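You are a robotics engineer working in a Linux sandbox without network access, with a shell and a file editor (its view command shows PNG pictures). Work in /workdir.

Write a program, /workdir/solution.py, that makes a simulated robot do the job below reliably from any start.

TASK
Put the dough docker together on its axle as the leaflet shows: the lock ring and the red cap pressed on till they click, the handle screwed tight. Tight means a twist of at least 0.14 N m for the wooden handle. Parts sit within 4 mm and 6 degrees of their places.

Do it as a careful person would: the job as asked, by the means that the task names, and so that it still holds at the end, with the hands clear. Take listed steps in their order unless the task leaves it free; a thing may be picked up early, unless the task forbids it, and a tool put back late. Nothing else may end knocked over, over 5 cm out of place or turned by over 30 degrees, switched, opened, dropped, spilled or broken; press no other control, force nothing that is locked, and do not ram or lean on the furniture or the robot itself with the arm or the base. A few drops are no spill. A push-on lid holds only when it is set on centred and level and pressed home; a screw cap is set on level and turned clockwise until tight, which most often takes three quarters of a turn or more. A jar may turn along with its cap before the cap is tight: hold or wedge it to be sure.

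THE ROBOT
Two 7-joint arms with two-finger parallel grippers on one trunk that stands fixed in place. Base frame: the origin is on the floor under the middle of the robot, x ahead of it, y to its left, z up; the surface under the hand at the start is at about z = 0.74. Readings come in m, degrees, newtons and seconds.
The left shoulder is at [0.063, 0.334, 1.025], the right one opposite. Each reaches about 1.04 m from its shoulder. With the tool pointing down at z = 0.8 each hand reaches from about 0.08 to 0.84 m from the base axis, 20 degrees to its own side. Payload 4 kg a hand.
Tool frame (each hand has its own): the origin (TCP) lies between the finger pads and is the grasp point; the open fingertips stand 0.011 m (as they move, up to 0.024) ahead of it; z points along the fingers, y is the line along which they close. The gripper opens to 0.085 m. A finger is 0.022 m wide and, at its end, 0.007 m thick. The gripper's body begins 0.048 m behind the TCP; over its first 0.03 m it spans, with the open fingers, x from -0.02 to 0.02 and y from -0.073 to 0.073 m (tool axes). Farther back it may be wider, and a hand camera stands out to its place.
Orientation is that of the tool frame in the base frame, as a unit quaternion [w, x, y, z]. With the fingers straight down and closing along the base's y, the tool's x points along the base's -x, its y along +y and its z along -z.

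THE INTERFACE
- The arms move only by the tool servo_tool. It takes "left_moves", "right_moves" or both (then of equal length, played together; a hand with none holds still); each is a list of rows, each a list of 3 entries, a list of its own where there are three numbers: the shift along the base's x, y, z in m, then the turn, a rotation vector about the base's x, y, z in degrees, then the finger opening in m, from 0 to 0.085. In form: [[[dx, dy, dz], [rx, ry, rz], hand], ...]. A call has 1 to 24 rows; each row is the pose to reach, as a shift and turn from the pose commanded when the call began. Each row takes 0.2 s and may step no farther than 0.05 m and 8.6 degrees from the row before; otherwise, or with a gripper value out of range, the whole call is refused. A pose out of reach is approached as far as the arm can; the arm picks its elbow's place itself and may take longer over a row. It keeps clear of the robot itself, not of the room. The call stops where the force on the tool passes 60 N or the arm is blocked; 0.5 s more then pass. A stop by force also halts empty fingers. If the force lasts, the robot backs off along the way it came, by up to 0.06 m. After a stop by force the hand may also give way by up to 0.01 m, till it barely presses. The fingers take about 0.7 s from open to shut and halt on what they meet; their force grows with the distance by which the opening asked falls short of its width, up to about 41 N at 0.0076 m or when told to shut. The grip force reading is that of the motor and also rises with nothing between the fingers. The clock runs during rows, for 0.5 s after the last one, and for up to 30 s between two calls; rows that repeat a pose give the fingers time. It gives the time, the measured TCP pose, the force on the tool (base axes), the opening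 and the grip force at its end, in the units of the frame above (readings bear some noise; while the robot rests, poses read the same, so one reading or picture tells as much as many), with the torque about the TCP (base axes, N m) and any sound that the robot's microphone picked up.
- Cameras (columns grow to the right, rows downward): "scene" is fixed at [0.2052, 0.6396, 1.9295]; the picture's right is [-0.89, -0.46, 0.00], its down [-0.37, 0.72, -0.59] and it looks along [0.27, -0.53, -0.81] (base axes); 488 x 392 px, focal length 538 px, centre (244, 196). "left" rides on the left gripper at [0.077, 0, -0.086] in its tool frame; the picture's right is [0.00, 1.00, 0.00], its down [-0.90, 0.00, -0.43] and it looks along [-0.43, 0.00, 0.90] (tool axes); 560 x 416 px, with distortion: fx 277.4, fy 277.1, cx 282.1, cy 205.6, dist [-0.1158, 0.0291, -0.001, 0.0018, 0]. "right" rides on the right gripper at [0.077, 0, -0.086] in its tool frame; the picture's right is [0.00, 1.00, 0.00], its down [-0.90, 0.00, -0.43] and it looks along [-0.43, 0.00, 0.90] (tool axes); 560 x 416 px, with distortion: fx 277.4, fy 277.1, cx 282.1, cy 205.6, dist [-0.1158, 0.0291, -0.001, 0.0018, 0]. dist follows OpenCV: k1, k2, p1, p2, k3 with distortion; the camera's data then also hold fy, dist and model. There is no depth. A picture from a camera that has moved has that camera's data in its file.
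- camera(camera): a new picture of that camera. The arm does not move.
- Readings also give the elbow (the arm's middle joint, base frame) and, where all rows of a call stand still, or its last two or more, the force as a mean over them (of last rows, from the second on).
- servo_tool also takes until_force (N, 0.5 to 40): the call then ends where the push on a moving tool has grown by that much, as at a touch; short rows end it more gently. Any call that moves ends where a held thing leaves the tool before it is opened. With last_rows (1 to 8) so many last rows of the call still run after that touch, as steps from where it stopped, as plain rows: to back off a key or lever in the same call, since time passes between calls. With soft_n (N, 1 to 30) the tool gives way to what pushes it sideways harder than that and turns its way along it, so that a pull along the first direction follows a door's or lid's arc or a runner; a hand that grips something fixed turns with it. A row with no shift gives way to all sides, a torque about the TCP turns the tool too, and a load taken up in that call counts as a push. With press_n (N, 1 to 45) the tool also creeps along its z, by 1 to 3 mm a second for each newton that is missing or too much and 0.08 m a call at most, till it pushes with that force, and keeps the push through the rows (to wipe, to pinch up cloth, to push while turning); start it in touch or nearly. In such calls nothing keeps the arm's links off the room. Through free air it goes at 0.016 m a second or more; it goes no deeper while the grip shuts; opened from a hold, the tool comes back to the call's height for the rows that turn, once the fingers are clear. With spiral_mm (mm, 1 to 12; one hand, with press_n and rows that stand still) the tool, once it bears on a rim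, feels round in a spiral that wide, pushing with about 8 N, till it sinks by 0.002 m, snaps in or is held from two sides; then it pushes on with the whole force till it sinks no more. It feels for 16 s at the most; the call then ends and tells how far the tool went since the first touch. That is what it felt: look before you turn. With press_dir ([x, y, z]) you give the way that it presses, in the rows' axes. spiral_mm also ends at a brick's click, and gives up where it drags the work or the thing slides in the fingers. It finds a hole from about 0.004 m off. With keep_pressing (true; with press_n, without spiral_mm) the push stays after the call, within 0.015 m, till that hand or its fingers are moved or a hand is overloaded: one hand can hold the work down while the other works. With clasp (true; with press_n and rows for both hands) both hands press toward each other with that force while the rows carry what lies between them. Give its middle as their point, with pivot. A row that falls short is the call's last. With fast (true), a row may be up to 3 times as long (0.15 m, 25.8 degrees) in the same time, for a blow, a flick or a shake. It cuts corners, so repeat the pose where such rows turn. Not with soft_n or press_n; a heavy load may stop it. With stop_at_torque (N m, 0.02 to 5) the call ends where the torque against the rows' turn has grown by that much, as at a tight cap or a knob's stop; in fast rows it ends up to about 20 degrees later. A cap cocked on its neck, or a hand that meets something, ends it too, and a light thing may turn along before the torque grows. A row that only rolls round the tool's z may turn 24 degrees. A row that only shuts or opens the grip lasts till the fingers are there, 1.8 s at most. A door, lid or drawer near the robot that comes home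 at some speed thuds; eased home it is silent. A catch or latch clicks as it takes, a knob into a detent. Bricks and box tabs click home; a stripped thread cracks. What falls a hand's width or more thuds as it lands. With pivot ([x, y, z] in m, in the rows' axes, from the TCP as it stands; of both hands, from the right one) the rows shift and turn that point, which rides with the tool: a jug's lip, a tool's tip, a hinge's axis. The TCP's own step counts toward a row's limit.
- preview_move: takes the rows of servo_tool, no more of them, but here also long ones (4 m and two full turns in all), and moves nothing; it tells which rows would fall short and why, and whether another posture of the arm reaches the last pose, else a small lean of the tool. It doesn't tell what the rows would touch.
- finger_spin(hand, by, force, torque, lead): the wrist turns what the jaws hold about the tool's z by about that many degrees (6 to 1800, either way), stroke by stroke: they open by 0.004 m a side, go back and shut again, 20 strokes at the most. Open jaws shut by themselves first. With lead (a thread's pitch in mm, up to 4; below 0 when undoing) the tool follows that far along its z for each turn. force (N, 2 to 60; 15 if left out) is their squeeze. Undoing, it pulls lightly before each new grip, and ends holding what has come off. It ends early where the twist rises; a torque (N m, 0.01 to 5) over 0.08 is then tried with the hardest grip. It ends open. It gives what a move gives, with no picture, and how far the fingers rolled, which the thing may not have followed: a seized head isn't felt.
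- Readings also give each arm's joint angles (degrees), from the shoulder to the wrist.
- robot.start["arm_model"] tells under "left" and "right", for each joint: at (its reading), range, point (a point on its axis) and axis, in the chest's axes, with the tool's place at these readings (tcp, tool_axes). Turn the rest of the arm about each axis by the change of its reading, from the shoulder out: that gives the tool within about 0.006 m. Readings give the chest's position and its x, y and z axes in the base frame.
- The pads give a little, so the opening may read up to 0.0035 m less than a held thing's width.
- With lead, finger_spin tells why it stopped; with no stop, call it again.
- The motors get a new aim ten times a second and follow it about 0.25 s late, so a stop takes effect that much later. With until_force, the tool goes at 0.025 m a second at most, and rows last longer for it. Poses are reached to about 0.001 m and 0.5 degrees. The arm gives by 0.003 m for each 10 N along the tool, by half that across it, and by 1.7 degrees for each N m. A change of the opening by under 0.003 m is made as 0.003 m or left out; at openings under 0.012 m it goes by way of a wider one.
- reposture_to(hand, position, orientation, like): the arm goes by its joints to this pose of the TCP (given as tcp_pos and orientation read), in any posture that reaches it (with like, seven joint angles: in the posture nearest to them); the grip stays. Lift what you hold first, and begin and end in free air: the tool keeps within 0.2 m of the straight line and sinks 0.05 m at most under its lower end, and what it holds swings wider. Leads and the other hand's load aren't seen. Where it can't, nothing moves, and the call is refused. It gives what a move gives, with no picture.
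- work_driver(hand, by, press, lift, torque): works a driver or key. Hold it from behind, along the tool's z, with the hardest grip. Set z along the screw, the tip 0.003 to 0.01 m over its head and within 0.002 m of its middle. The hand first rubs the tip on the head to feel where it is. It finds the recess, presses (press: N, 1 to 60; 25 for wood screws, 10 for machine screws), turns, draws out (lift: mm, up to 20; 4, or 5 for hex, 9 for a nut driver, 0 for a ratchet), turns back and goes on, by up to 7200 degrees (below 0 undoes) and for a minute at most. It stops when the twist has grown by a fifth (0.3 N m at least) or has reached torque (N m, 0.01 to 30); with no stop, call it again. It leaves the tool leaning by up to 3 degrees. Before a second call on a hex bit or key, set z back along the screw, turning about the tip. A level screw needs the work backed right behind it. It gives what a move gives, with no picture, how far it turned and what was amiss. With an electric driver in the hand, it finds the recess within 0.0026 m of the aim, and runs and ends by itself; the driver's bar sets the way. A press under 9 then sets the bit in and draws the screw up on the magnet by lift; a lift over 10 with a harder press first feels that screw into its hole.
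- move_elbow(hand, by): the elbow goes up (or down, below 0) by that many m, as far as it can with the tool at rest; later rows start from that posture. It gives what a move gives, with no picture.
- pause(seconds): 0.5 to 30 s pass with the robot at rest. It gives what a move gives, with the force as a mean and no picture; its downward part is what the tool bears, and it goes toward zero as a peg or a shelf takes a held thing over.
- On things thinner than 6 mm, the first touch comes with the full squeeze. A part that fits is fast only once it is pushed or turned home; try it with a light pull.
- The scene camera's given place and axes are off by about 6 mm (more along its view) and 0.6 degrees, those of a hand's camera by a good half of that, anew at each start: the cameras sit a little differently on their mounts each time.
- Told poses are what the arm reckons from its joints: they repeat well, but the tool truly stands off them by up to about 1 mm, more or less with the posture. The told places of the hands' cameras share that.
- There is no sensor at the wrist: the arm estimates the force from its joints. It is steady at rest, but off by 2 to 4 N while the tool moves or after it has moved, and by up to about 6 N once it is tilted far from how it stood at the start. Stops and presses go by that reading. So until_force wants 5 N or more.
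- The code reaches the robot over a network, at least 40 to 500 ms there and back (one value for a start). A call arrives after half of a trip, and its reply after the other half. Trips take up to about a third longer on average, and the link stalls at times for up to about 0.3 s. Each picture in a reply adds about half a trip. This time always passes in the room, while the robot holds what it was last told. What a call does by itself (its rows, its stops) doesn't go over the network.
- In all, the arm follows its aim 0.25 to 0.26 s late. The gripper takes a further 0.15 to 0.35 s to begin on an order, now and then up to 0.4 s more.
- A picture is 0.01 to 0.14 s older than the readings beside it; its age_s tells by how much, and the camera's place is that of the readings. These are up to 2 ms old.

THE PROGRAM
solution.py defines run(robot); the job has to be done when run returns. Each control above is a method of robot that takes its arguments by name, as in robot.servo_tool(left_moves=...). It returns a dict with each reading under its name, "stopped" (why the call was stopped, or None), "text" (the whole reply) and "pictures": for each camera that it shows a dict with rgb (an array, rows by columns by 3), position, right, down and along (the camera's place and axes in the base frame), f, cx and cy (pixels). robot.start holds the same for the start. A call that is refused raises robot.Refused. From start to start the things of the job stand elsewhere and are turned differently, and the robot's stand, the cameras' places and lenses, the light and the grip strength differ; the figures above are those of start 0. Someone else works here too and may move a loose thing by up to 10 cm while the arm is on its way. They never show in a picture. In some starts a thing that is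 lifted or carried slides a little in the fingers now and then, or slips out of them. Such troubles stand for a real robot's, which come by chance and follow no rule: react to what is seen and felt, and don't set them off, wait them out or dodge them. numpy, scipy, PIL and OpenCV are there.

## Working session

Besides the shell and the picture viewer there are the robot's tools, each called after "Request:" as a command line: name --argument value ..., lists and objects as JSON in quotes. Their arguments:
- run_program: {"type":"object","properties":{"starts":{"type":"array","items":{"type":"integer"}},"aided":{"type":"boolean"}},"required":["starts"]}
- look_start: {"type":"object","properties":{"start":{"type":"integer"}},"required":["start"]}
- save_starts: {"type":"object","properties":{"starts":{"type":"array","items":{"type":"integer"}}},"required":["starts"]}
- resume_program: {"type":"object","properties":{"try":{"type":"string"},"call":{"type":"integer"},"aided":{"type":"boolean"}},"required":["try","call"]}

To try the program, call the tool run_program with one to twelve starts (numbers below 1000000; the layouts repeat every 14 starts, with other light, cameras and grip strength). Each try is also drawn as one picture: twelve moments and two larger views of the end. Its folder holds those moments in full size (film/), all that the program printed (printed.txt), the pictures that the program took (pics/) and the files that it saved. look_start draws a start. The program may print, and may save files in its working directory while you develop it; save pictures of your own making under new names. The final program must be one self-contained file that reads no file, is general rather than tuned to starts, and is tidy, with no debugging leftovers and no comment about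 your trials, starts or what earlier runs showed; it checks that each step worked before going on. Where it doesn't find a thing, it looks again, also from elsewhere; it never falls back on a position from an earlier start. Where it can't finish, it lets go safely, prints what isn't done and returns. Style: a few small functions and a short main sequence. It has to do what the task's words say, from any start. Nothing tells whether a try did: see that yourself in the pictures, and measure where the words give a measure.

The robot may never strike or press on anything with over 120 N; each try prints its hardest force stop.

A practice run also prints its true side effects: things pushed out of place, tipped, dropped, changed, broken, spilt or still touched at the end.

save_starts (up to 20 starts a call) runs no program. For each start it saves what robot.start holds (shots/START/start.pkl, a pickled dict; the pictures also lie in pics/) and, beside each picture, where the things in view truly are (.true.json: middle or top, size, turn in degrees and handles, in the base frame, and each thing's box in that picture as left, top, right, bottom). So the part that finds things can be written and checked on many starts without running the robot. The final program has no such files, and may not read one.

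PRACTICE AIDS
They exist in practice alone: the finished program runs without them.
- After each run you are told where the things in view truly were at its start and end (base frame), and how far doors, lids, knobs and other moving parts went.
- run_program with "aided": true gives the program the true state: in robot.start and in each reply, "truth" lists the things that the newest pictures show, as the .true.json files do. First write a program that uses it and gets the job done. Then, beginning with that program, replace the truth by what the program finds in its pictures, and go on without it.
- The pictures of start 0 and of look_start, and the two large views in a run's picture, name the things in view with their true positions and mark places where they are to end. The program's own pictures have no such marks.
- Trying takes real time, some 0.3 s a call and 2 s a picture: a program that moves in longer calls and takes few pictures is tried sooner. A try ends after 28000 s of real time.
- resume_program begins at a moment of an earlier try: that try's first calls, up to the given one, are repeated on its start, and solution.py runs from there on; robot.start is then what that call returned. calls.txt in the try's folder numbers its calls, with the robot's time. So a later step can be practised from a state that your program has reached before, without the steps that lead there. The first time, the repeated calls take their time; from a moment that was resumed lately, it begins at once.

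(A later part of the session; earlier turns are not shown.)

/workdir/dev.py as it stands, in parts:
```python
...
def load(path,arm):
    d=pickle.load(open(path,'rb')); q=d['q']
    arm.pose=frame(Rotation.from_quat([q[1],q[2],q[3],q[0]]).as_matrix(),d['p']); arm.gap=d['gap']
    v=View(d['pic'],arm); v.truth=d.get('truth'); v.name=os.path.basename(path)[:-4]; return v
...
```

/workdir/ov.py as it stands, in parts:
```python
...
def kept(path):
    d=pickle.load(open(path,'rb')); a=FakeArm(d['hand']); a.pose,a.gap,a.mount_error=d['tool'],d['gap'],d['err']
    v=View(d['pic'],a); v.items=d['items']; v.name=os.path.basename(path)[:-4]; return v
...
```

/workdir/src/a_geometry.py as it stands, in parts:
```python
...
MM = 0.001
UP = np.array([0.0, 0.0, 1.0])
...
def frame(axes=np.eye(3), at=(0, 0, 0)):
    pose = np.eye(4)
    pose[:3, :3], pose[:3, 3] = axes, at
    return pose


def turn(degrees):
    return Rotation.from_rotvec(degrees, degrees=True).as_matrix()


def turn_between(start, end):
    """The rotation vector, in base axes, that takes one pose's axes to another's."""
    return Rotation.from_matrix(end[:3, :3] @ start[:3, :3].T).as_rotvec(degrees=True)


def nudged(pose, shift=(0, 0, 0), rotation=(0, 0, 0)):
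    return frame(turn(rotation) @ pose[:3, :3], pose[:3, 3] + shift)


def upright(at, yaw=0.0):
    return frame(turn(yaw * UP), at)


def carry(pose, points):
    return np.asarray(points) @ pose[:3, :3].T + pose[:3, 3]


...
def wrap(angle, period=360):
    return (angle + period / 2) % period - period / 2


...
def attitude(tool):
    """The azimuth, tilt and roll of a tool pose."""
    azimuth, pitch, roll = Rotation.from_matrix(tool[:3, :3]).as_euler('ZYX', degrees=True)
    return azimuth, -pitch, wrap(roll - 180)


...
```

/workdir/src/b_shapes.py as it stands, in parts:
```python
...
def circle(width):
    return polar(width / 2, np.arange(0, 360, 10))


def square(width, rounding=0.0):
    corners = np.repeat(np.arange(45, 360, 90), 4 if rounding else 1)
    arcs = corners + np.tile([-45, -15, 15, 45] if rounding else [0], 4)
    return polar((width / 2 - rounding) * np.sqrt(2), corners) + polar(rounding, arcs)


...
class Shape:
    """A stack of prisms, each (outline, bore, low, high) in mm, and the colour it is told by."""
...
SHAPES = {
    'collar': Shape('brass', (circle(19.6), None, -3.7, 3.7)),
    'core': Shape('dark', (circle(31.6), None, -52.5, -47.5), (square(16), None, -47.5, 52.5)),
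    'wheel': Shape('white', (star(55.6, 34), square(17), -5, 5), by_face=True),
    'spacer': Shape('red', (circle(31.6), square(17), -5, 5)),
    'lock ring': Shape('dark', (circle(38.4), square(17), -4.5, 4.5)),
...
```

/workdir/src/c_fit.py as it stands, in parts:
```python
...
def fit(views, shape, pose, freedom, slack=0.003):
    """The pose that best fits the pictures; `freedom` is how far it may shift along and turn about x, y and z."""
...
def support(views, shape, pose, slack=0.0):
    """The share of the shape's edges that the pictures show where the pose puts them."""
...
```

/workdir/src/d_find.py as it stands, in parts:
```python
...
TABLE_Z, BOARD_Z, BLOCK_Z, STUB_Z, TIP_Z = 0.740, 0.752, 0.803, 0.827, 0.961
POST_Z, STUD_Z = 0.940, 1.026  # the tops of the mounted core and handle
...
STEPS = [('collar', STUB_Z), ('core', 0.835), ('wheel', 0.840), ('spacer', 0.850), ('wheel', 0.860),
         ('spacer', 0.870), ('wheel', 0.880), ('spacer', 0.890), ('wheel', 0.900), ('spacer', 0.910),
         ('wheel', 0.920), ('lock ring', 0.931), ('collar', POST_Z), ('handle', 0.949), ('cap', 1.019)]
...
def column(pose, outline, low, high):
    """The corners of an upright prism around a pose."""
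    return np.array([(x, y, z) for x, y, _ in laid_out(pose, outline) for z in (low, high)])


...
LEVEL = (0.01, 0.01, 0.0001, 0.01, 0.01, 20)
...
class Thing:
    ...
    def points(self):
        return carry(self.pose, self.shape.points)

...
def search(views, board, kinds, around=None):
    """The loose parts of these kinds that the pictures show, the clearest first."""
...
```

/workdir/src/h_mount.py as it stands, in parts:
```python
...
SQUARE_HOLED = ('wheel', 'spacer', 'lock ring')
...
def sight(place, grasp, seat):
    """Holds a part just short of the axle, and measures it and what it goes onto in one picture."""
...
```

```bash
cd /workdir && cat src/f_plan.py src/i_main.py; cat t14.py dev.py hooks.py x0.py x7.py build.py
```

```text
# ---------------------------------------------------------------- planning

# Where a part's middle may lie on the pads: along the tool's x, and behind the fingertips.
PAD_SPOTS = ((0, 0.010), (-0.002, 0.005), (0, 0.0025), (-0.007, 0.002), (-0.007, 0.001), (-0.009, 0.001),
             (0.004, 0.002), (0.007, 0.003))
BEST_TILT = 22
PUSH = 0.05


class Grasp:
    """A way to hold a part: by which arm, from which tool pose, and how the part then sits in the hand."""

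    def __init__(self, arm, thing, tool, width, spare):
        self.arm, self.tool, self.width, self.opening = arm, tool, width, min(width + spare, WIDEST)
        self.kind, self.shape, self.in_hand = thing.kind, thing.shape, np.linalg.inv(tool) @ thing.pose
        self.seems_lower = 0.0  # by how much the camera misjudges the held part's height

    @property
    def pose(self):
        return self.arm.pose @ self.in_hand

    @property
    def bottom(self):
        return self.pose[2, 3] - self.shape.height / 2

    @property
    def lost(self):
        return self.arm.gap < self.width - 0.006

    @property
    def tilt(self):
        """The tool's tilt with which the part is upright; None where it is pinched by its ends."""
        x, y, z = self.in_hand[:3, 2]
        return np.degrees(np.arctan2(x, -z)) if abs(y) < 0.3 else None


def route(arm, goal, relief, opening):
    """A low, clear way to a tool pose: up, across and down, in short steps where it is narrow."""
    start, hand = arm.aim, np.vstack(hand_points(round(opening, 3)))
    if arm.held:
        hand = np.vstack([*hand_points(arm.held.width), carry(arm.held.in_hand, arm.held.shape.points[::5])])
    lowest = max(min(start[2, 3], goal[2, 3]), 0.88 if apart(start, goal) > 0.05 else 0)
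    for margin in (0.018, 0.006):
        grown = relief.grown(margin)
        for height in np.arange(lowest, 1.25, 0.03):
            up, down = arm.climb(start, height), arm.climb(goal, height)
            across = [up[-1]] + arm.swing(up[-1], down[-1])
            slanted = [pose for leg in (up, down) for pose in leg if apart(pose, leg[0]) > 1e-6]
            checked = [up[-1]] + through(across, margin) + slanted
            if all(grown.headroom(carry(pose, hand)) > margin for pose in checked) and all(map(arm.reaches, across)):
                return through(up + across + down[::-1], 2.5 * margin)
    return None


def pinches(thing):
    """Ways to pinch a thing: the hand's azimuth, the width, and the point between the pads."""
    kind, pose = thing.kind, thing.pose
    if abs(wrap(lean(pose), 180)) < 12:
        step = 90 if kind in TALL else 15 if kind == 'wheel' else 10
        point = pose[:3, 3] + UP * {'core': 0.030, 'handle': 0.012, 'cap': -0.002}.get(kind, 0)
        return [(bearing(pose[:3, 0]) + turned, WIDTHS[kind], point) for turned in range(0, 360, step)]
    points = [carry(pose, along * UP) for along in ((0.012, -0.008, 0.024, -0.028) if kind in TALL else (0, 0.002))]
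    ways = [(bearing(pose[:3, 2]) + turned, WIDTHS[kind], point) for turned in (0, 180) for point in points]
    if abs(lean(pose) - 90) < 15 and thing.shape.height < WIDEST:
        ways += [(bearing(pose[:3, 2]) + turned, thing.shape.height, pose[:3, 3]) for turned in (90, 270)]
    return ways


def grasps(arms, thing, relief, suits):
    """The suitable grasps of a thing that are in reach and clear of all else: the roomy and plain ones first."""
    options = []
    for (azimuth, width, point), tilt in itertools.product(pinches(thing), range(-38, 63, 5)):
        axes = tool_axes(azimuth, tilt)
        for arm, (rank, (x, depth)) in itertools.product(arms, enumerate(PAD_SPOTS)):
            tool = frame(axes, point - axes @ (x, 0, fingertip(width) - depth))
            if arm.reaches(tool) and abs(arm.swivel(tool)) < 150:
                cost = abs(arm.swivel(tool)) / 40 + abs(tilt - BEST_TILT) / 12 + 0.4 * rank \
                    + np.linalg.norm(point - arm.shoulder) / 0.2 + (width != WIDTHS[thing.kind])
                options.append((cost, arm, tool, width))
    options.sort(key=lambda option: option[0])
    with_it = Relief(relief.heights.copy())
    with_it.add(thing.points)
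    for spare, finger_margin, body_margin in ((0.016, 0.004, 0.014), (0.009, 0.002, 0.004)):
        around_fingers, around_body = relief.grown(finger_margin), with_it.grown(body_margin)
        for _, arm, tool, width in options:
            grasp = Grasp(arm, thing, tool, width, spare)
            fingers, body = hand_points(width, grasp.opening)
            if suits(grasp) and around_fingers.headroom(carry(tool, fingers)) > 0.001 \
                    and around_body.headroom(carry(tool, body)) > 0.004:
                yield grasp


def holding_upright(arm, in_hand, at, swivel):
    """The tool pose that holds a part upright at a place, turned by `swivel` from straight out."""
    tool = upright(at) @ np.linalg.inv(in_hand)
    return upright(at, bearing(at - arm.shoulder) + swivel - attitude(tool)[0]) @ np.linalg.inv(in_hand)


def fit_to_mount(grasp, board):
    """Whether the part can go from this grasp straight onto the axle."""
    if grasp.tilt is None or not 11 < grasp.tilt < 38 or (grasp.kind in TALL and lean(grasp.tool @ grasp.in_hand) > 12):
        return False
    at = np.r_[board[:2, 3], (STUD_Z if grasp.kind == 'cap' else TIP_Z) + 0.02 + grasp.shape.height / 2]
    swivels = (0,) if grasp.kind in ('collar', 'core', 'cap') else (-50, 50)
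    return all(grasp.arm.reaches(holding_upright(grasp.arm, grasp.in_hand, at, swivel)) for swivel in swivels)


def fit_to_stand(grasp):
    """Whether the hand stays above the board when it stands the part upright."""
    return grasp.tilt is not None and abs(grasp.tilt) < 64


def free_places(board, relief, near):
    """Places on the board with room around them, the roomiest and nearest first."""
    places = laid_out(board, [(x, y) for x in np.arange(-0.145, 0.01, 0.025) for y in np.arange(-0.35, 0.36, 0.025)])
    room = cv2.distanceTransform((relief.heights < BOARD_Z + 0.002).astype(np.uint8), cv2.DIST_L2, 3) * MM
    room = room[tuple(np.rint((places[:, :2] - CORNER) / MM).astype(int).T)]
    from_axle = np.linalg.norm(places - board[:3, 3], axis=1)
    cost = np.linalg.norm(places - near, axis=1) - 20 * np.minimum(room, 0.065) - 10 * np.minimum(from_axle, 0.16)
    return [places[i] for i in np.argsort(cost) if room[i] > 0.04][:12:2]


def put_downs(grasp, places, relief):
    """Tool poses that set a part down at free places: upright if they can, else with its top toward the shoulder."""
    arm, (fingers, body) = grasp.arm, hand_points(grasp.width, grasp.width + 0.02)
    taken = grasp.tool @ grasp.in_hand
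    for at in places:
        if fit_to_stand(grasp):
            tools = [holding_upright(arm, grasp.in_hand, at, swivel) for swivel in (0, 45, -45, 90, -90, 135, -135)]
        else:
            turns = bearing(arm.shoulder - at) - bearing(taken[:3, 2]) + np.array([0, 45, -45, 90, -90])
            tools = [frame(turn(by * UP) @ taken[:3, :3], at) @ np.linalg.inv(grasp.in_hand) for by in turns]
        for tool in tools:
            tool = nudged(tool, (BOARD_Z - carry(tool @ grasp.in_hand, grasp.shape.points)[:, 2].min()) * UP)
            if arm.reaches(tool) and abs(arm.swivel(tool)) < 150:
                lift = max(0, 0.001 - relief.headroom(carry(tool, fingers)), 0.01 - relief.headroom(carry(tool, body)))
                if lift < (1e-4 if grasp.kind in TALL else 0.009):
                    yield nudged(tool, lift * UP)


def pushes(arms, thing, board, relief):
    """Start and end of a push with shut fingers that slides a thing to where it has more room."""
    fingers, body = hand_points(0.0)
    with_it = Relief(relief.heights.copy())
    with_it.add(thing.points)
    around_start, around_fingers, around_body = with_it.grown(0.004), relief.grown(0.002), relief.grown(0.006)
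    ways = [heading(bearing(board[:, 0]) + turned) for turned in range(0, 360, 15)]
    floor, options = max(thing.bottom, BOARD_Z if lean(thing.pose) % 180 > 12 else 0), []
    for way in ways:
        goal = thing.pose[:3, 3] + PUSH * way
        if all(relief.headroom(thing.points + share * PUSH * way) > -0.002 for share in (0.3, 0.6, 1)):
            gain = min(np.linalg.norm(goal - board[:3, 3]), 0.14) - max(beyond(board, BOARD, goal[:2]).max(), -0.05)
            for turned, tilt, spin in itertools.product((0, 15, -15, 90, -90, 180), (15, 30, 42), (0, 90, -90)):
                axes = tool_axes(bearing(way) + turned, tilt) @ turn(spin * UP)
                options.append(((abs(tilt - 30) + abs(turned) + abs(spin) / 4) / 600 - gain, way, axes))
    for _, way, axes in sorted(options, key=lambda option: option[0]):
        tips = fingers @ axes.T
        low = tips[tips[:, 2] < tips[:, 2].min() + 0.008]
        behind = (low @ way).max() - (thing.points @ way).min()
        middle = thing.pose[:3, 3] - low.mean(0)
        touch = np.r_[(middle - (middle @ way + behind) * way)[:2], floor + 0.002 - tips[:, 2].min()]
        start, end = frame(axes, touch - 0.012 * way), frame(axes, touch + PUSH * way)
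        if around_start.headroom(carry(start, fingers)) > 0.001 and all(
                around_fingers.headroom(carry(tool, fingers)) > 0.001 and around_body.headroom(carry(tool, body)) > 0.005
                for tool in [start] + between(start, end, 0.01)):
            for arm in sorted(arms, key=lambda arm: np.linalg.norm(touch - arm.shoulder)):
                if arm.reaches(start) and arm.reaches(end) and abs(arm.swivel(start)) < 150:
                    yield arm, start, end


# ---------------------------------------------------------------- the job

FASTENINGS = {'lock ring': press, 'handle': screw, 'cap': press}


def insist(place, action, *arguments):
    """Does one piece of the job, with a new try after each setback."""
    for attempt in range(10):
        try:
            if attempt:
                recover(place, thorough=attempt % 2 == 0)
            return action(place, *arguments)
        except (Setback, place.robot.Refused) as setback:
            log('SETBACK')  #D
            print(f'Setback: {setback}.')
    raise GiveUp('of too many setbacks')


def withdraw(place):
    for _ in range(3):
        with contextlib.suppress(Setback, place.robot.Refused):
            return draw_back(place)


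def run(robot):
    robot = Counting(robot)  #D
    place, to_do = Workplace(robot), list(STEPS)
    try:
        insist(place, Workplace.begin)
        insist(place, clear_the_axle)
        for kind, seat in STEPS:
            checkpoint(place, f's{len(place.stack)}')  #D
            insist(place, mount, kind, seat)
            if kind in FASTENINGS:
                checkpoint(place, f'f{len(place.stack)}')  #D
                insist(place, FASTENINGS[kind], kind)
            to_do.pop(0)
        print('The docker is put together.')
    except GiveUp as reason:
        print(f'Not done, because {reason}. Still to be fitted: {", ".join(kind for kind, _ in to_do)}.')
    withdraw(place)
    summary()  #D
# see_target on the kept sight views
from ov import *
import re,dev
class P: pass
for d in ('020_start28','020_start30','020_start32'):
    seats={}; out=[]
    cps=sorted((pickle.load(open(f,'rb'))['calls'],int(re.search(r'cp_s(\d+)',f)[1])) for f in glob.glob(f'runs/{d}/cp_s*.pkl'))
    for f in sorted(glob.glob(f'runs/{d}/*sight.pkl')):
        v=kept(f); (k,h),(n,t)=v.items
        if k not in SQUARE_HOLED+('cap',): continue
        seat=STEPS[[i for c,i in cps if c<int(v.name[:4])][-1]][1]
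        v.hide(carry(h,SHAPES[k].points)); az=attitude(v.tool)[0]
        tip=fit([v],SHAPES['tip'],upright((*t[:2,3],TIP_Z)),LEVEL); qt=support([v],SHAPES['tip'],tip)
        P.axle=nudged(t,(0.0015,-0.001,0),4*UP); dev.log=lambda *a:out.append(a[-1])
        t0=time.time()
        try: p=see_target(P,v,k,seat)
        except Setback: p=P.axle
        L=lambda q:(turn(-az*UP)@(q-t)[:3,3]*1000)[:2].round(1)
        print(d[4:],v.name[:4],k,seat,round(attitude(v.tool)[1]),'new',L(p),round(wrap(turn_between(t,p)[2],90),1),out[-1],'tip',L(tip),round(qt,2),round(time.time()-t0,1))
import glob,pickle,json,os,sys,time
import numpy as np
SRC=''.join(open(f).read() for f in sorted(glob.glob('/workdir/src/*.py')))
exec(compile(SRC,'SRC','exec'))
np.set_printoptions(precision=4,suppress=True,linewidth=200)
class FakeArm:
    def __init__(s,name): s.name=name; s.mount_error=np.eye(4)
def load(path,arm):
    d=pickle.load(open(path,'rb')); q=d['q']
    arm.pose=frame(Rotation.from_quat([q[1],q[2],q[3],q[0]]).as_matrix(),d['p']); arm.gap=d['gap']
    v=View(d['pic'],arm); v.truth=d.get('truth'); v.name=os.path.basename(path)[:-4]; return v
NAMES={'brass collar':'collar','square core':'core','spiked wheel':'wheel','spacer ring':'spacer','lock ring':'lock ring','wooden handle':'handle','handle cap':'cap','docker axle':'axle'}
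def true_things(start):
    T={}
    for s in (start%14,start%14+14):
      for f in glob.glob(f'/workdir/shots/{s}/pics/*.true.json'):
        for t in json.load(open(f))['things']:
            if t['name'] in NAMES: T[(NAMES[t['name']],tuple(t['centre']))]=t
    if not any(k[0]=='axle' for k in T):
        c,y={10:([0.682,0.091,0.856],-87),12:([0.677,-0.153,0.856],-99)}[start%14]; T[('axle',tuple(c))]=dict(centre=c,yaw=y,tilt=0)
    return [(k[0],t) for k,t in T.items()]
def true_pose(kind,t):
    if kind=='handle' and t['tilt']>80: return frame(turn(t['yaw']*UP)@turn([0,90,0]),t['centre'])
    return upright(t['centre'],t['yaw'])
def overlay(view,items,centre=None,half=60,k=4,reach=2.0):
    c=view.project(items[0][1][:3,3] if centre is None else centre); o=np.rint(c-half).astype(int)
    M=np.array([[k,0,-k*o[0]],[0,k,-k*o[1]]],float)
    im=cv2.warpAffine(view.lens['rgb'][...,::-1].copy(),M,(2*half*k,2*half*k),flags=cv2.INTER_CUBIC)
    m=cv2.warpAffine(view.clear,M,(2*half*k,2*half*k)); cs,_=cv2.findContours(m,cv2.RETR_LIST,cv2.CHAIN_APPROX_NONE); cv2.drawContours(im,cs,-1,(255,128,0),1)
    for shape,pose in items:
        P,cr,off,cl=match_edges(view,shape,pose,reach)
        for p,f,w in zip(view.project(P),off,cl):
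            good=w*np.exp(-(f/1.3)**2)>0.4
            cv2.circle(im,tuple(np.rint((p-o)*k*4).astype(int)),4,(0,255,0) if good else (255,0,255),-1,cv2.LINE_AA,2)
    return im
def label(im,t): cv2.putText(im,t,(3,13),0,0.42,(0,255,255),1,cv2.LINE_AA); return im
def sheet(ims,cols,name='a'):
    ims=list(ims)
    while len(ims)%cols: ims.append(ims[0]*0)
    cv2.imwrite(f'/workdir/v/{name}.png',np.vstack([np.hstack(ims[i:i+cols]) for i in range(0,len(ims),cols)]))
DATA=sorted(glob.glob('/workdir/runs/00[679]_start*'),key=lambda d:int(d.split('start')[1]))
MOUNT=frame(Rotation.from_matrix(np.array([[0,1,0],[-0.9036,0,-0.4283],[-0.4283,0,0.9036]]).T).as_matrix(),(0.077,0,-0.086))
def run_views(d,gap=0.085):
    """the pictures that a run took, as views"""
    arms={n:FakeArm(n) for n in ('left','right')}; out=[]
    for f in sorted(glob.glob(d+'/pics/*.png')):
        n,hand=os.path.basename(f)[:-4].split('_')
        if hand=='scene' or int(n)==0: continue
        p=json.load(open(f[:-4]+'.json')); p['rgb']=cv2.imread(f)[...,::-1].copy(); a=arms[hand]
        cam=frame(Rotation.from_matrix(np.transpose([p['right'],p['down'],p['along']])).as_matrix(),p['position'])
        a.pose,a.gap=cam@np.linalg.inv(MOUNT),gap
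        v=View(p,a); v.name=n+hand[0]; out.append(v)
    return out
log=keep=say=off_truth=lambda *a,**k:None
# ---- dev hooks
import pickle, time
np.set_printoptions(precision=4, suppress=True, linewidth=250)
DEV = dict(n=0, calls=0, last=None, truth={})
def log(*a): print(f"[{DEV['calls']}]", *a)
def say(arm, t=''):
    r = arm.reply; n = arm.name
    extra = {k: v for k, v in r.items() if not k.startswith(('left', 'right', 'chest', 'stopped')) and k not in ('t', 'text', 'truth', 'pictures', 'arm_model')}
    log(t, n[0], 't', r['t'], 'z %.4f' % arm.pose[2, 3], 'err', ((arm.pose - arm.aim)[:3, 3] * 1000).round(1), 'att', np.round(attitude(arm.pose)), 'F', r[n + '_force'], 'M', r[n + '_moment'], 'Mz %.2f' % (arm.pose[:3, 2] @ r[n + '_moment']), 'gap', arm.gap, 'q', np.round(r[n + '_joint angles']).astype(int).tolist(), (r['stopped'] or '')[:70], extra or '')
def keep(view, tag, items=(), **more):
    DEV['n'] += 1
    pickle.dump(dict(pic=view.lens, tool=view.tool, gap=view.gap, err=view.arm.mount_error, hand=view.arm.name, items=items, clear=np.packbits(view.clear), truth=(DEV['last'] or {}).get('truth'), **more), open(f"{DEV['calls']:04d}_{tag}.pkl", 'wb'))
class Counting:
    def __init__(s, robot): s.r = robot
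    def __getattr__(s, k):
        f = getattr(s.r, k)
        if k in ('start', 'Refused'): return f
        def call(**kw):
            DEV['calls'] += 1; DEV['last'] = r = f(**kw)
            if 'fall short' in r.get('text', '') : log('preview:', r['text'][:160].replace('\n', ' '))
            if k == 'servo_tool':
                odd = [l for l in r['text'].split('\n') if not l.startswith(('t:', 'left_', 'right_', 'chest', 'stopped', 'heard')) and 'joints allow' not in l and l.strip()]
                if odd: log('TEXT', str(odd)[:260])
            return r
        return call
def truth(*names):
    for t in (DEV['last'] or {}).get('truth', []):
        if t['name'] in names or (not names and t['centre'][2] > 0.82): log('   truth', t['name'], t['centre'], t['yaw'], t['tilt'], t['foot_top_z'])
def checkpoint(place, name, **more):
    st = dict(board=place.board, axle=place.axle, loose=[(t.kind, t.pose, t.quality) for t in place.loose], stack=[(t.kind, t.pose, t.quality) for t in place.stack], arms=[(a.aim, a.opening, a.held and dict(a.held.__dict__, arm=None, shape=None), a.mount_error) for a in place.arms], calls=DEV['calls'], name=name, **more)
    pickle.dump(st, open(f'cp_{name}.pkl', 'wb')); log('checkpoint', name)
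def restore(place, st):
    place.board, place.axle = st['board'], st['axle']; place.bench = bench_relief(place.board); DEV['calls'] = st['calls']
    place.loose, place.stack = [[Thing(*t) for t in st[k]] for k in ('loose', 'stack')]
    for a, v in zip(place.arms, st['arms']):
        a.aim, a.opening, held, a.mount_error = v
        if held: a.held = Grasp.__new__(Grasp); a.held.__dict__.update(held, arm=a, shape=SHAPES[held['kind']])
    return st
TNAMES={'collar':'brass collar','core':'square core','wheel':'spiked wheel','spacer':'spacer ring','lock ring':'lock ring','handle':'wooden handle','cap':'handle cap'}
def off_truth(kind, pose):
    ts = [t for t in (DEV['last'] or {}).get('truth', []) if t['name'] == TNAMES[kind]]
    if not ts: return ''
    t = min(ts, key=lambda t: np.linalg.norm(pose[:3, 3] - t['centre']))
    return f"| est-true {((pose[:3, 3] - t['centre']) * 1000).round(1)} tilt {t['tilt']} z {t['foot_top_z']}"
T0 = time.time()
def summary(): print(f"real {time.time() - T0:.0f} s")

def run(robot):
    place = Workplace(Counting(robot)); restore(place, STATE)
    try:
        n = len(place.stack)
        if STATE.get('name', '')[:1] == 'f': insist(place, FASTENINGS[place.stack[-1].kind], place.stack[-1].kind)
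        for kind, seat in STEPS[n:]:
            checkpoint(place, f's{len(place.stack)}')
            insist(place, mount, kind, seat)
            if kind in FASTENINGS:
                checkpoint(place, f'f{len(place.stack)}')
                insist(place, FASTENINGS[kind], kind)
    except GiveUp as reason:
        print('gave up', reason)
    withdraw(place)
import glob,sys,pickle,base64,re
# build.py final | build.py exp.py [checkpoint.pkl]
src=''.join(open(f).read() for f in sorted(glob.glob('/workdir/src/*.py')))
if sys.argv[1]=='final':
    src=''.join(l for l in src.splitlines(True) if not l.rstrip().endswith('#D'))
    src=src.rstrip()+'\n'
else:
    src+='\n'+open('hooks.py').read()
    if len(sys.argv)>2:
        b=open(sys.argv[2],'rb').read(); print('resume at call',pickle.loads(b)['calls'])
        src+=f'import base64\nSTATE=pickle.loads(base64.b64decode({base64.b64encode(b)!r}))\n'
    src+=open(sys.argv[1]).read()
compile(src,'solution.py','exec'); open('solution.py','w').write(src); print(len(src.splitlines()),'lines')
```

```bash
cd /workdir && cat src/g_job.py
```

```text
# ---------------------------------------------------------------- the workplace

# Where the left hand looks over the table from (x, y, z, azimuth, tilt); the right one mirrors it.
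LOOKOUTS = ((0.58, 0.32, 1.08, 0, 20), (0.60, 0.16, 1.04, -65, 25), (0.58, 0.05, 1.08, 0, 20),
            (0.56, 0.10, 1.06, 55, 25), (0.47, 0.10, 1.01, -10, 30))
SHIFTS = ((0, 0, 0), (0.02, 0.06, -0.02), (0.02, -0.06, 0.0))


class Workplace:
    """The two arms, and what is known of the board, the loose parts and the parts on the axle."""

    def __init__(self, robot):
        self.robot, self.arms = robot, [Arm(robot, 'left'), Arm(robot, 'right')]
        self.board, self.bench, self.axle = None, None, upright(TIP_Z * UP)
        self.loose, self.stack, self.doubt = [], [], None

    def relief(self, without=None, finished=False):
        """All that stands on the table; with `finished`, as if the docker were complete."""
        if self.board is None:
            return Relief()
        relief = Relief(self.bench.heights.copy())
        relief.add(laid_out(self.board, circle(0.022)), TIP_Z)
        for thing in self.loose + self.stack:
            if thing is not without:
                relief.add(thing.points)
        if finished:
            relief.add(laid_out(self.board, circle(0.060)), POST_Z)
            relief.add(laid_out(self.board, circle(0.036)), STUD_Z)
        return relief

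    def wanted(self, kind):
        return NEEDED[kind] - sum(thing.kind == kind for thing in self.stack)

    def nearest_arm(self, at):
        return min(self.arms, key=lambda arm: np.linalg.norm(at - arm.shoulder))

    def travel(self, arm, goal):
        path = route(arm, goal, self.relief(), arm.opening)
        if path is None:
            raise Setback('no clear way for the hand')
        if not arm.follow(path):
            say(arm, 'travel')  #D
            if arm.reply['stopped']:
                raise Setback(arm.reply['stopped'])
            arm.follow(path[:np.argmin([arm.distance_to(pose) for pose in path])][:-5:-1])
            raise Setback('the arm fell short')
        if arm.distance_to(goal) > 0.0018:  # in free air, this means that the robot's own aim is another
            say(arm, 'RESYNC')  #D
            arm.aim = arm.pose
            arm.move(goal)

    def park(self, arm):
        if arm.distance_to(arm.home) > 0.01:
            self.travel(arm, arm.home)
        if arm.twist > 0.3:
            say(arm, 'drifted')  #D
            arm.unfold()

    def make_way(self, arm):
        self.park(self.arms[arm is self.arms[0]])

    def go(self, arm, goal):
        """Moves a hand to a pose, after the other one has gone out of its way."""
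        self.make_way(arm)
        if arm.twist > 1 and apart(arm.aim, goal) > 0.05:
            self.park(arm)
        self.travel(arm, goal)

    def masked(self, view):
        """A picture for finding loose parts: what the block and the axle cover is left out."""
        view.hide(column(self.board, square(0.064), BOARD_Z, BLOCK_Z))
        view.hide(column(self.board, circle(0.008), BLOCK_Z, TIP_Z))
        for thing in self.stack:
            view.hide(thing.points)
        return view

    def look_from(self, arm, tools):
        """Pictures from those of the poses that are in reach and clear."""
        relief, hand = self.relief().grown(0.02), np.vstack(hand_points(WIDEST))
        views = []
        for tool in tools:
            tool = arm.climb(tool, tool[2, 3] + max(0, 0.025 - relief.headroom(carry(tool, hand))))[-1]
            if arm.reaches(tool) and relief.headroom(carry(tool, hand)) > 0.02:
                self.go(arm, tool)
                views.append(arm.look())
        return views

    def survey(self, shift):
        return [view for arm in self.arms for view in self.look_from(arm, [
            frame(tool_axes(azimuth * arm.side, tilt), np.add((x, y * arm.side, z), shift))
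            for x, y, z, azimuth, tilt in LOOKOUTS])]

    def note_board(self, views):
        """Takes the board's place from the pictures, unless it is as it was known."""
        board = find_board(views, self.stack)
        log('board', board is not None and (board[:2, 3].round(4), bearing(board[:, 0])))  #D
        if board is not None and (self.board is None or np.abs(laid_out(board - self.board, BOARD)).max() > 0.008):
            self.board, self.bench = board, bench_relief(board)
            for pose in [self.axle] + [thing.pose for thing in self.stack]:
                pose[:2, 3] = board[:2, 3]

    def note_parts(self, views, kinds, around=None):
        """Takes the parts that the pictures show, and keeps those known before unless they show them gone."""
        views = [self.masked(view) for view in views]
        things = search(views, self.board, [kind for kind in kinds if self.wanted(kind)], around)
        log('found', [(t.kind, t.pose[:3, 3].round(3).tolist(), round(lean(t.pose)), round(t.quality, 2)) for t in things])  #D
        for old in self.loose:
            near = views_of(views, old.pose[:3, 3])
            if len(near) < 2 or max(support([view], old.shape, old.pose, 0.003) for view in near) > 0.35:
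                things.append(old)
            else: log('gone', old.kind, old.pose[:3, 3].round(3), [round(support([view], old.shape, old.pose, 0.003), 2) for view in near])  #D
        things = clearest(things)
        self.loose = [thing for kind in NEEDED for thing in [t for t in things if t.kind == kind][:self.wanted(kind)]]

    def known(self, kind):
        """The loose parts of a kind, the nearest to the axle first."""
        return sorted((thing for thing in self.loose if thing.kind == kind), key=lambda t: apart(t.pose, self.board))

    def lacks(self, kind):
        return len(self.known(kind)) < self.wanted(kind)

    def look_everywhere(self, shift=(0, 0, 0)):
        views = self.survey(shift)
        self.note_board(views)
        self.note_parts(views, NEEDED)

    def look_around(self, at, kinds):
        """Looks at a place from three sides and notes the parts of these kinds around it."""
        arm, tools = self.nearest_arm(at), []
        for swivel, back in ((-35, 0.06), (0, -0.01), (35, 0.06)):
            azimuth = bearing(at - arm.shoulder) + swivel
            ways = [arm.drawn_in(frame(tool_axes(azimuth, tilt), (*at[:2], 0.88) - (back + tilt / 500) * heading(azimuth)))
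                    for tilt in (25, 10, -5, -20)]
            tools.append(next(filter(arm.reaches, ways), ways[0]))
        self.note_parts(self.look_from(arm, tools), kinds, around=at)
        for thing in self.loose:
            thing.sure |= apart(thing.pose, frame(at=at)) < 0.04

    def begin(self):
        """Brings the arms into posture, and finds the cameras' errors, the board and the parts."""
        for arm in self.arms:
            arm.move(frame(arm.aim[:3, :3], arm.home[:3, 3] + (-0.1, 0, 0.04)))
            arm.unfold()
        views = []
        for shift in SHIFTS:
            views += self.survey(shift)
            calibrate(views)
            self.note_board(views)
            if self.board is not None:
                return self.note_parts(views, NEEDED)
        raise GiveUp('the axle is not to be seen')

    def lose(self, thing):
        """Forgets a part, and keeps its place in mind for a new look."""
        self.loose = [other for other in self.loose if other is not thing]
        self.doubt = thing.pose[:3, 3]

    def parts(self, kind):
        """The loose parts of a kind, after a near look at doubtful ones and a new search if there are none."""
        for shift in SHIFTS:
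            if not self.known(kind):
                self.look_everywhere(shift)
            for thing in self.known(kind):
                if not thing.sure:
                    self.lose(thing)
                    self.look_around(thing.pose[:3, 3], [kind])
            if self.known(kind):
                return self.known(kind)
        raise GiveUp(f'no {kind} is to be seen')


# ---------------------------------------------------------------- fetching

def allows(place, arm, opening, *tools):
    """Whether there is a clear way to each of these poses, and the arm's joints allow the visit."""
    poses, relief = [arm.aim], place.relief()
    for tool in tools:
        if route(arm, nudged(tool, 0.03 * UP), relief, opening) is None:
            return False
        above = arm.climb(tool, tool[2, 3] + 0.06)[-1]
        poses += arm.swing(poses[-1], above)[::-6][::-1] + [tool, above]
    place.make_way(arm)
    return arm.can_follow(poses[1:25])


def plan_direct(place, thing, finished=False):
    """A grasp from which the part can go straight onto the axle."""
    options = grasps(place.arms, thing, place.relief(thing, finished), lambda grasp: fit_to_mount(grasp, place.board))
    return next((g for g in itertools.islice(options, 12) if allows(place, g.arm, g.opening, g.tool)), None)


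def plan_relay(place, thing):
    """A grasp from which the part can be put down at a free place, upright if that can be done."""
    relief = place.relief(thing)
    places, grown = free_places(place.board, relief, thing.pose[:3, 3]), relief.grown(0.008)
    for suits in (fit_to_stand, lambda grasp: not fit_to_stand(grasp)):
        pairs = ((grasp, tool) for grasp in itertools.islice(grasps(place.arms, thing, relief, suits), 200)
                 for tool in itertools.islice(put_downs(grasp, places, grown), 2))
        for grasp, tool in itertools.islice(pairs, 12):
            if allows(place, grasp.arm, grasp.opening, grasp.tool, tool):
                return grasp
    return None


def confirm(place, thing, arm, tool):
    """Looks at a part from just above a tool pose, and corrects its place."""
    place.go(arm, arm.climb(tool, tool[2, 3] + 0.07)[-1])
    view, poses = place.masked(arm.look()), [thing.pose]
    if thing.kind == 'handle' and lean(thing.pose) > 45:
        poses.append(thing.pose @ frame(turn([180, 0, 0]), -0.007 * UP))
    fits = [fit([view], thing.shape, pose, LEVEL, 0.004) for pose in poses]
    pose = max(fits, key=lambda pose: support([view], thing.shape, pose))
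    log('confirm', thing.kind, ((pose - thing.pose)[:3, 3] * 1000).round(1), turn_between(thing.pose, pose).round(1), np.round([support([view], thing.shape, p) for p in fits], 2))  #D
    keep(view, 'hover', [(thing.kind, pose)])  #D
    if support([view], thing.shape, pose) < 0.35:
        place.lose(thing)
        raise Setback(f'the {thing.kind} is not where it was')
    thing.pose = pose


def pick(place, thing, grasp, plan):
    """Takes a part up: after a near look from above the grasp, the grasp is planned anew."""
    grasp.arm.opening = grasp.opening
    confirm(place, thing, grasp.arm, grasp.tool)
    grasp = plan(place, thing)
    if grasp is None:
        raise Setback(f'no room for the fingers at the {thing.kind}')
    arm, above = grasp.arm, 0.05 if thing.kind in TALL else 0.03
    arm.opening = grasp.opening
    place.go(arm, nudged(grasp.tool, above * UP))
    place.lose(thing)
    if not arm.lower(above):
        say(arm, f'touched {(arm.pose[2, 3] - grasp.tool[2, 3]) * 1000:.1f}')  #D
        if arm.pose[2, 3] > grasp.tool[2, 3] + 0.002:
            raise Setback(f'the fingers met something over the {thing.kind}')
        arm.move(nudged(arm.pose, 0.001 * UP))
    grasp.in_hand = np.linalg.inv(arm.pose) @ thing.pose
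    grasp.in_hand[1, 3] = 0
    arm.grip(grasp.width - 0.012)
    say(arm, 'picked ' + thing.kind)  #D
    if abs(arm.gap - grasp.width) > 0.0045:
        raise Setback(f'the fingers missed the {thing.kind}')
    arm.held, place.doubt = grasp, None
    return grasp


def put_down(place, grasp):
    """Sets the held part down at a free place, and looks how it has come to rest."""
    arm, relief = grasp.arm, place.relief()
    tools = put_downs(grasp, free_places(place.board, relief, grasp.pose[:3, 3]), relief.grown(0.008))
    tool = next((tool for tool in itertools.islice(tools, 12) if allows(place, arm, arm.opening, tool)), grasp.tool)
    place.go(arm, nudged(tool, 0.018 * UP))
    arm.lower(0.012)
    arm.lower(arm.aim[2, 3] - tool[2, 3] + 0.001, step=0.002)
    say(arm, f'put down {(arm.pose[2, 3] - tool[2, 3]) * 1000:.1f}')  #D
    placed, arm.held = Thing(grasp.kind, grasp.pose), None
    arm.grip(grasp.width + 0.02)
    place.loose.append(placed)
    arm.follow(arm.climb(arm.aim, arm.aim[2, 3] + 0.05))
    place.look_around(placed.pose[:3, 3], [grasp.kind])


def push_aside(place, thing):
    """Slides a part that can't be gripped to where it has more room; False if there is no way to."""
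    options = itertools.islice(pushes(place.arms, thing, place.board, place.relief(thing)), 12)
    arm, start, end = next((push for push in options if allows(place, push[0], 0, *push[1:])), (None,) * 3)
    if arm is None:
        return False
    arm.opening = 0
    place.go(arm, nudged(start, 0.04 * UP))
    place.lose(thing)
    if arm.lower(0.04):
        arm.move(end, step=0.005, until_force=2 * TOUCH)
    say(arm, 'pushed')  #D
    arm.follow([nudged(arm.aim, 0.1 * (start - end)[:3, 3])] + arm.climb(arm.aim, arm.aim[2, 3] + 0.05)[1:])
    arm.opening = WIDEST
    place.look_around(thing.pose[:3, 3], [thing.kind])
    return True


def ease(place, thing):
    """Makes a part easier to take: moves it, or else one of its neighbours."""
    for near in sorted(place.loose, key=lambda other: apart(other.pose, thing.pose)):
        if apart(near.pose, thing.pose) < 0.1:
            grasp = plan_relay(place, near)
            if grasp:
                return put_down(place, pick(place, near, grasp, plan_relay))
            if push_aside(place, near):
                return None
    place.lose(thing)
    raise Setback(f'the {thing.kind} can be neither gripped nor pushed')


def fetch(place, kind):
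    """Takes up a part of a kind, in a grasp from which it can go onto the axle."""
    for _ in range(5):
        things = place.parts(kind)
        for thing in things:
            grasp = plan_direct(place, thing)
            if grasp:
                return pick(place, thing, grasp, plan_direct)
        ease(place, things[0])
    raise Setback(f'found no way to take the {kind}')


def clear_the_axle(place):
    """Moves the parts that the growing stack would put out of the hands' reach."""
    for _ in range(8):
        near = sorted((thing for thing in place.loose if apart(thing.pose, place.board) < 0.13),
                      key=lambda thing: apart(thing.pose, place.board))
        thing = next((thing for thing in near if not plan_direct(place, thing, finished=True)), None)
        if thing is None:
            return
        log('clearing', thing.kind, thing.pose[:3, 3])  #D
        ease(place, thing)


def draw_back(place):
    """Puts down what the hands hold, and takes them clear of the work."""
    for arm in place.arms:
        if arm.held and arm.held.lost:
            place.doubt, arm.held = arm.held.pose[:3, 3], None
        if not arm.held:
            arm.grip(max(arm.opening, arm.gap + 0.01))
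        if arm.aim[2, 3] < arm.home[2, 3] - 0.01:
            arm.follow(arm.climb(arm.aim, arm.aim[2, 3] + 0.05))
        if arm.held:
            put_down(place, arm.held)
    for arm in place.arms:
        place.park(arm)


def recover(place, thorough):
    """After a setback: draws the hands back, and looks again where things are in doubt."""
    draw_back(place)
    if place.doubt is not None:
        place.look_around(place.doubt, NEEDED)
        place.doubt = None
    if place.board is not None and (thorough or any(map(place.lacks, NEEDED))):
        place.look_everywhere()
```

```bash
cd /workdir && cat ov.py && cat > t14.py <<'EOF'
# see_target variants on the kept sight views
from ov import *
import re,dev
def target(view,axle,shape,top,multi):
    expected = frame(axle[:3, :3], (*axle[:2, 3], top - shape.points[:, 2].max()))
    guesses = [nudged(expected, (x, y, 0), yaw * UP) for x, y in itertools.product((0, -0.003, 0.003), repeat=2) for yaw in range(0, 90, 15)]
    guesses.sort(key=lambda pose: -support([view], shape, pose, 0.002))
    pose = max((fit([view], shape, guess, LEVEL) for guess in [expected] + guesses[:multi]), key=lambda pose: support([view], shape, pose))
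    return pose, support([view], shape, pose)
for d in ('020_start28','020_start30','020_start32'):
    cps=sorted((pickle.load(open(f,'rb'))['calls'],int(re.search(r'cp_s(\d+)',f)[1])) for f in glob.glob(f'runs/{d}/cp_s*.pkl'))
    for f in sorted(glob.glob(f'runs/{d}/*sight.pkl')):
        v=kept(f); (k,h),(n,t)=v.items
        if k not in SQUARE_HOLED: continue
        seat=STEPS[[i for c,i in cps if c<int(v.name[:4])][-1]][1]
        v.hide(carry(h,SHAPES[k].points)); az=attitude(v.tool)[0]
        tip=fit([v],SHAPES['tip'],upright((*t[:2,3],TIP_Z)),LEVEL); qt=support([v],SHAPES['tip'],tip)
        axle=nudged(t,(0.0015,-0.001,0),4*UP)
        L=lambda q:'%5.1f %5.1f'%tuple((turn(-az*UP)@(q-t)[:3,3]*1000)[:2])
        s=f'{d[9:]} {v.name[:4]} {k[:5]} {seat:.2f} {attitude(v.tool)[1]:.0f} tip {L(tip)} {qt:.2f}'
        for hide in (0,1):
            if hide: v.hide(column(t, circle(0.007), POST_Z, TIP_Z))
            for ln in (10,20):
                sh=Shape('dark',(square(16),None,-min(ln,(POST_Z-seat)/MM),0))
                p,q=target(v,axle,sh,POST_Z,4)
                s+=f' | {L(p)} {wrap(turn_between(t,p)[2],90):5.1f} {q:.2f}'
        print(s)
EOF
python3 t14.py
```

```text
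# ov.py dir out cols half k names... : overlays of kept views
from dev import *
def kept(path):
    d=pickle.load(open(path,'rb')); a=FakeArm(d['hand']); a.pose,a.gap,a.mount_error=d['tool'],d['gap'],d['err']
    v=View(d['pic'],a); v.items=d['items']; v.name=os.path.basename(path)[:-4]; return v
if __name__=='__main__':
    dr,out,cols,half,k=sys.argv[1:6]; ims=[]
    for pat in sys.argv[6:]:
        for f in sorted(glob.glob(f'{dr}/*{pat}*.pkl')):
            v=kept(f); items=[(SHAPES[k_],p) for k_,p in v.items]
            c=np.mean([p[:3,3] for _,p in items],0) if items else v.pose[:3,3]+0.1*v.pose[:3,2]
            ims.append(label(overlay(v,items,c,int(half),int(k)),v.name+' '+' '.join('%.2f'%support([v],s,p) for s,p in items)))
    sheet(ims,int(cols),out)
28 0166 wheel 0.84 22 tip  -0.7  -0.8 0.49 |  -0.0  -0.0   0.1 0.74 |   0.1   0.0  -0.0 0.75 |  -0.0  -0.0   0.1 0.75 |   0.1   0.0   0.0 0.76
28 0199 space 0.85 22 tip  -0.2  -0.4 0.50 |   0.0  -0.0  -0.0 0.94 |   0.0  -0.0  -0.0 0.94 |   0.0  -0.0  -0.0 0.94 |   0.0  -0.0  -0.0 0.94
28 0217 wheel 0.86 22 tip  -0.5  -1.0 0.47 |  -0.0  -0.0  -0.2 0.78 |   0.1   0.1   0.6 0.78 |   0.0   0.0  -0.1 0.78 |   0.0   0.0   0.8 0.78
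28 0234 space 0.87 22 tip  -0.4   0.4 0.53 |  -0.0  -0.0   0.0 0.94 |  -0.0  -0.0   0.0 0.94 |  -0.0  -0.0   0.0 0.94 |  -0.0  -0.0   0.0 0.94
28 0252 wheel 0.88 22 tip  -0.7   0.3 0.55 |  -0.0   0.0  -0.0 0.90 |   0.2  -0.1   0.2 0.88 |   0.0   0.0  -0.0 0.90 |   0.2  -0.1   0.2 0.88
28 0270 space 0.89 22 tip  -0.3  -0.4 0.49 |  -0.0   0.0   0.1 0.96 |  -0.0   0.0   0.1 0.96 |  -0.0   0.0   0.1 0.96 |  -0.0   0.0   0.1 0.96
28 0288 wheel 0.90 22 tip  -1.2  -0.1 0.45 |   0.0  -0.0  -0.4 0.85 |  -0.1  -0.0   0.4 0.83 |  -0.0  -0.0   0.4 0.85 |  -0.1   0.0   0.6 0.83
28 0305 space 0.91 22 tip  -0.1  -0.1 0.51 |   0.0  -0.0  -0.1 0.95 |   0.0  -0.0  -0.1 0.95 |   0.0  -0.0  -0.1 0.95 |   0.0  -0.0  -0.1 0.95
28 0323 wheel 0.92 37 tip   0.8  -1.0 0.42 |  -0.1   0.0   0.2 0.67 |   1.2   0.0   3.8 0.75 |   0.0  -0.0  -0.1 0.80 |   0.9   0.0   2.9 0.84
28 0329 wheel 0.92 37 tip  -0.2  -0.3 0.29 |   0.0  -0.0   0.1 0.69 |   2.1   0.1   3.6 0.74 |  -0.0   0.0   0.3 0.78 |   0.8   0.0   1.6 0.83
28 0335 wheel 0.92 37 tip  -0.7  -0.8 0.36 |   0.0   0.0   0.4 0.67 |   2.2   0.3   2.4 0.77 |   0.1   0.0   0.3 0.73 |   2.2   0.3   2.3 0.84
28 0351 lock  0.93 22 tip  -0.6  -0.9 0.49 |   0.0  -0.0  -0.1 0.92 |   0.0  -0.0  -0.1 0.92 |  -0.0  -0.0  -0.1 0.92 |  -0.0  -0.0  -0.1 0.92
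30 0150 wheel 0.84 22 tip  -0.4  -0.1 0.51 |   0.0  -0.0   0.1 0.70 |   0.1  -0.0   0.1 0.69 |   0.0  -0.0   0.1 0.70 |   0.1  -0.0   0.1 0.69
30 0167 space 0.85 37 tip  -2.2  -0.2 0.48 |   0.0   0.0   0.1 0.70 |   1.5   0.0  -0.2 0.70 |   0.0   0.0   0.3 0.77 |   1.5   0.0  -0.1 0.74
30 0184 wheel 0.86 22 tip  -0.3  -0.2 0.54 |   0.0  -0.0  -0.0 0.79 |   0.1   0.0  -0.7 0.75 |  -0.0  -0.0  -0.3 0.80 |   0.2   0.1  -0.4 0.75
30 0202 space 0.87 27 tip  -0.8   0.1 0.62 |  -0.0   0.0  -0.0 0.83 |   0.5  -0.0  -0.5 0.79 |  -0.0  -0.0   0.0 0.83 |   0.5  -0.0  -0.5 0.79
30 0220 wheel 0.88 22 tip  -0.0   0.4 0.52 |   0.0   0.0  -0.0 0.76 |   0.2   0.1   1.0 0.80 |   0.0   0.0   0.2 0.75 |   0.2   0.1   1.1 0.80
30 0238 space 0.89 27 tip   0.1  -0.3 0.53 |  -0.0  -0.0   0.1 0.88 |   0.3  -0.1   0.1 0.83 |  -0.0  -0.0  -0.1 0.87 |   0.3  -0.1   0.1 0.83
30 0255 wheel 0.90 22 tip   0.2  -0.1 0.51 |   0.0   0.0  -0.3 0.77 |   0.3   0.1   0.7 0.78 |   0.0   0.0  -0.3 0.77 |   0.3   0.1   0.6 0.77
30 0295 space 0.91 27 tip  -0.4  -0.1 0.59 |  -0.0   0.0  -0.1 0.93 |   0.1  -0.0   0.2 0.91 |  -0.0   0.0  -0.0 0.93 |   0.1  -0.0   0.2 0.91
30 0314 wheel 0.92 36 tip   1.2  -0.1 0.54 |  -1.1  -0.3  -3.3 0.60 |  -0.1  -0.1  -0.2 0.72 |  -1.5  -0.8   1.0 0.68 |   0.0  -0.1  -0.1 0.78
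30 0332 lock  0.93 22 tip   1.0   0.4 0.52 |  -0.0   0.0  -0.1 0.95 |  -0.0   0.0  -0.1 0.95 |  -0.0   0.0  -0.1 0.95 |  -0.0   0.0  -0.1 0.95
32 0103 wheel 0.84 22 tip  -0.5  -0.1 0.55 |   0.0   0.0  -0.1 0.85 |   0.1  -0.0  -0.1 0.81 |   0.0   0.0  -0.1 0.86 |   0.1  -0.0  -0.1 0.81
32 0121 space 0.85 32 tip  -0.9  -0.3 0.58 |   0.0   0.0  -0.1 0.75 |   0.3   0.1  -2.4 0.60 |   0.0   0.0   0.2 0.76 |   0.5   0.0  -1.5 0.62
32 0139 wheel 0.86 22 tip  -0.7   0.1 0.59 |  -0.0   0.0  -0.1 0.86 |   0.4  -0.1   0.3 0.80 |  -0.0  -0.0   0.0 0.86 |   0.4  -0.1   0.2 0.81
32 0157 space 0.87 22 tip  -0.5  -0.1 0.79 |   0.0   0.0   0.0 0.97 |   0.0   0.0   0.0 0.97 |   0.0   0.0   0.0 0.97 |   0.0   0.0   0.0 0.97
32 0175 wheel 0.88 22 tip  -0.5   0.2 0.69 |  -0.0  -0.0  -0.1 0.92 |   0.1  -0.1  -0.2 0.90 |  -0.0  -0.0  -0.1 0.92 |   0.1  -0.1  -0.2 0.90
32 0193 space 0.89 22 tip  -0.2   0.0 0.73 |  -0.0   0.0  -0.0 0.99 |  -0.0   0.0  -0.0 0.99 |  -0.0   0.0  -0.0 0.99 |  -0.0   0.0  -0.0 0.99
32 0212 wheel 0.90 22 tip  -1.2  -0.2 0.71 |  -0.0   0.0   0.0 0.89 |   0.3  -0.0   0.2 0.86 |  -0.0   0.0   0.2 0.89 |   0.3  -0.0   0.2 0.86
32 0230 space 0.91 22 tip  -0.1   0.0 0.82 |   0.0  -0.0  -0.1 0.97 |   0.0  -0.0  -0.1 0.97 |   0.0  -0.0  -0.1 0.97 |   0.0  -0.0  -0.1 0.97
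32 0248 wheel 0.92 38 tip  -0.6   0.0 0.45 |   0.0   0.0   0.0 0.66 |  -0.1  -0.0  -0.6 0.75 |   0.1   0.0   0.2 0.78 |  -0.1  -0.0  -0.6 0.87
32 0265 lock  0.93 22 tip  -0.3   0.2 0.75 |   0.0  -0.0   0.1 0.92 |   0.0  -0.0   0.1 0.92 |   0.0  -0.0   0.1 0.92 |   0.0  -0.0   0.1 0.92
```

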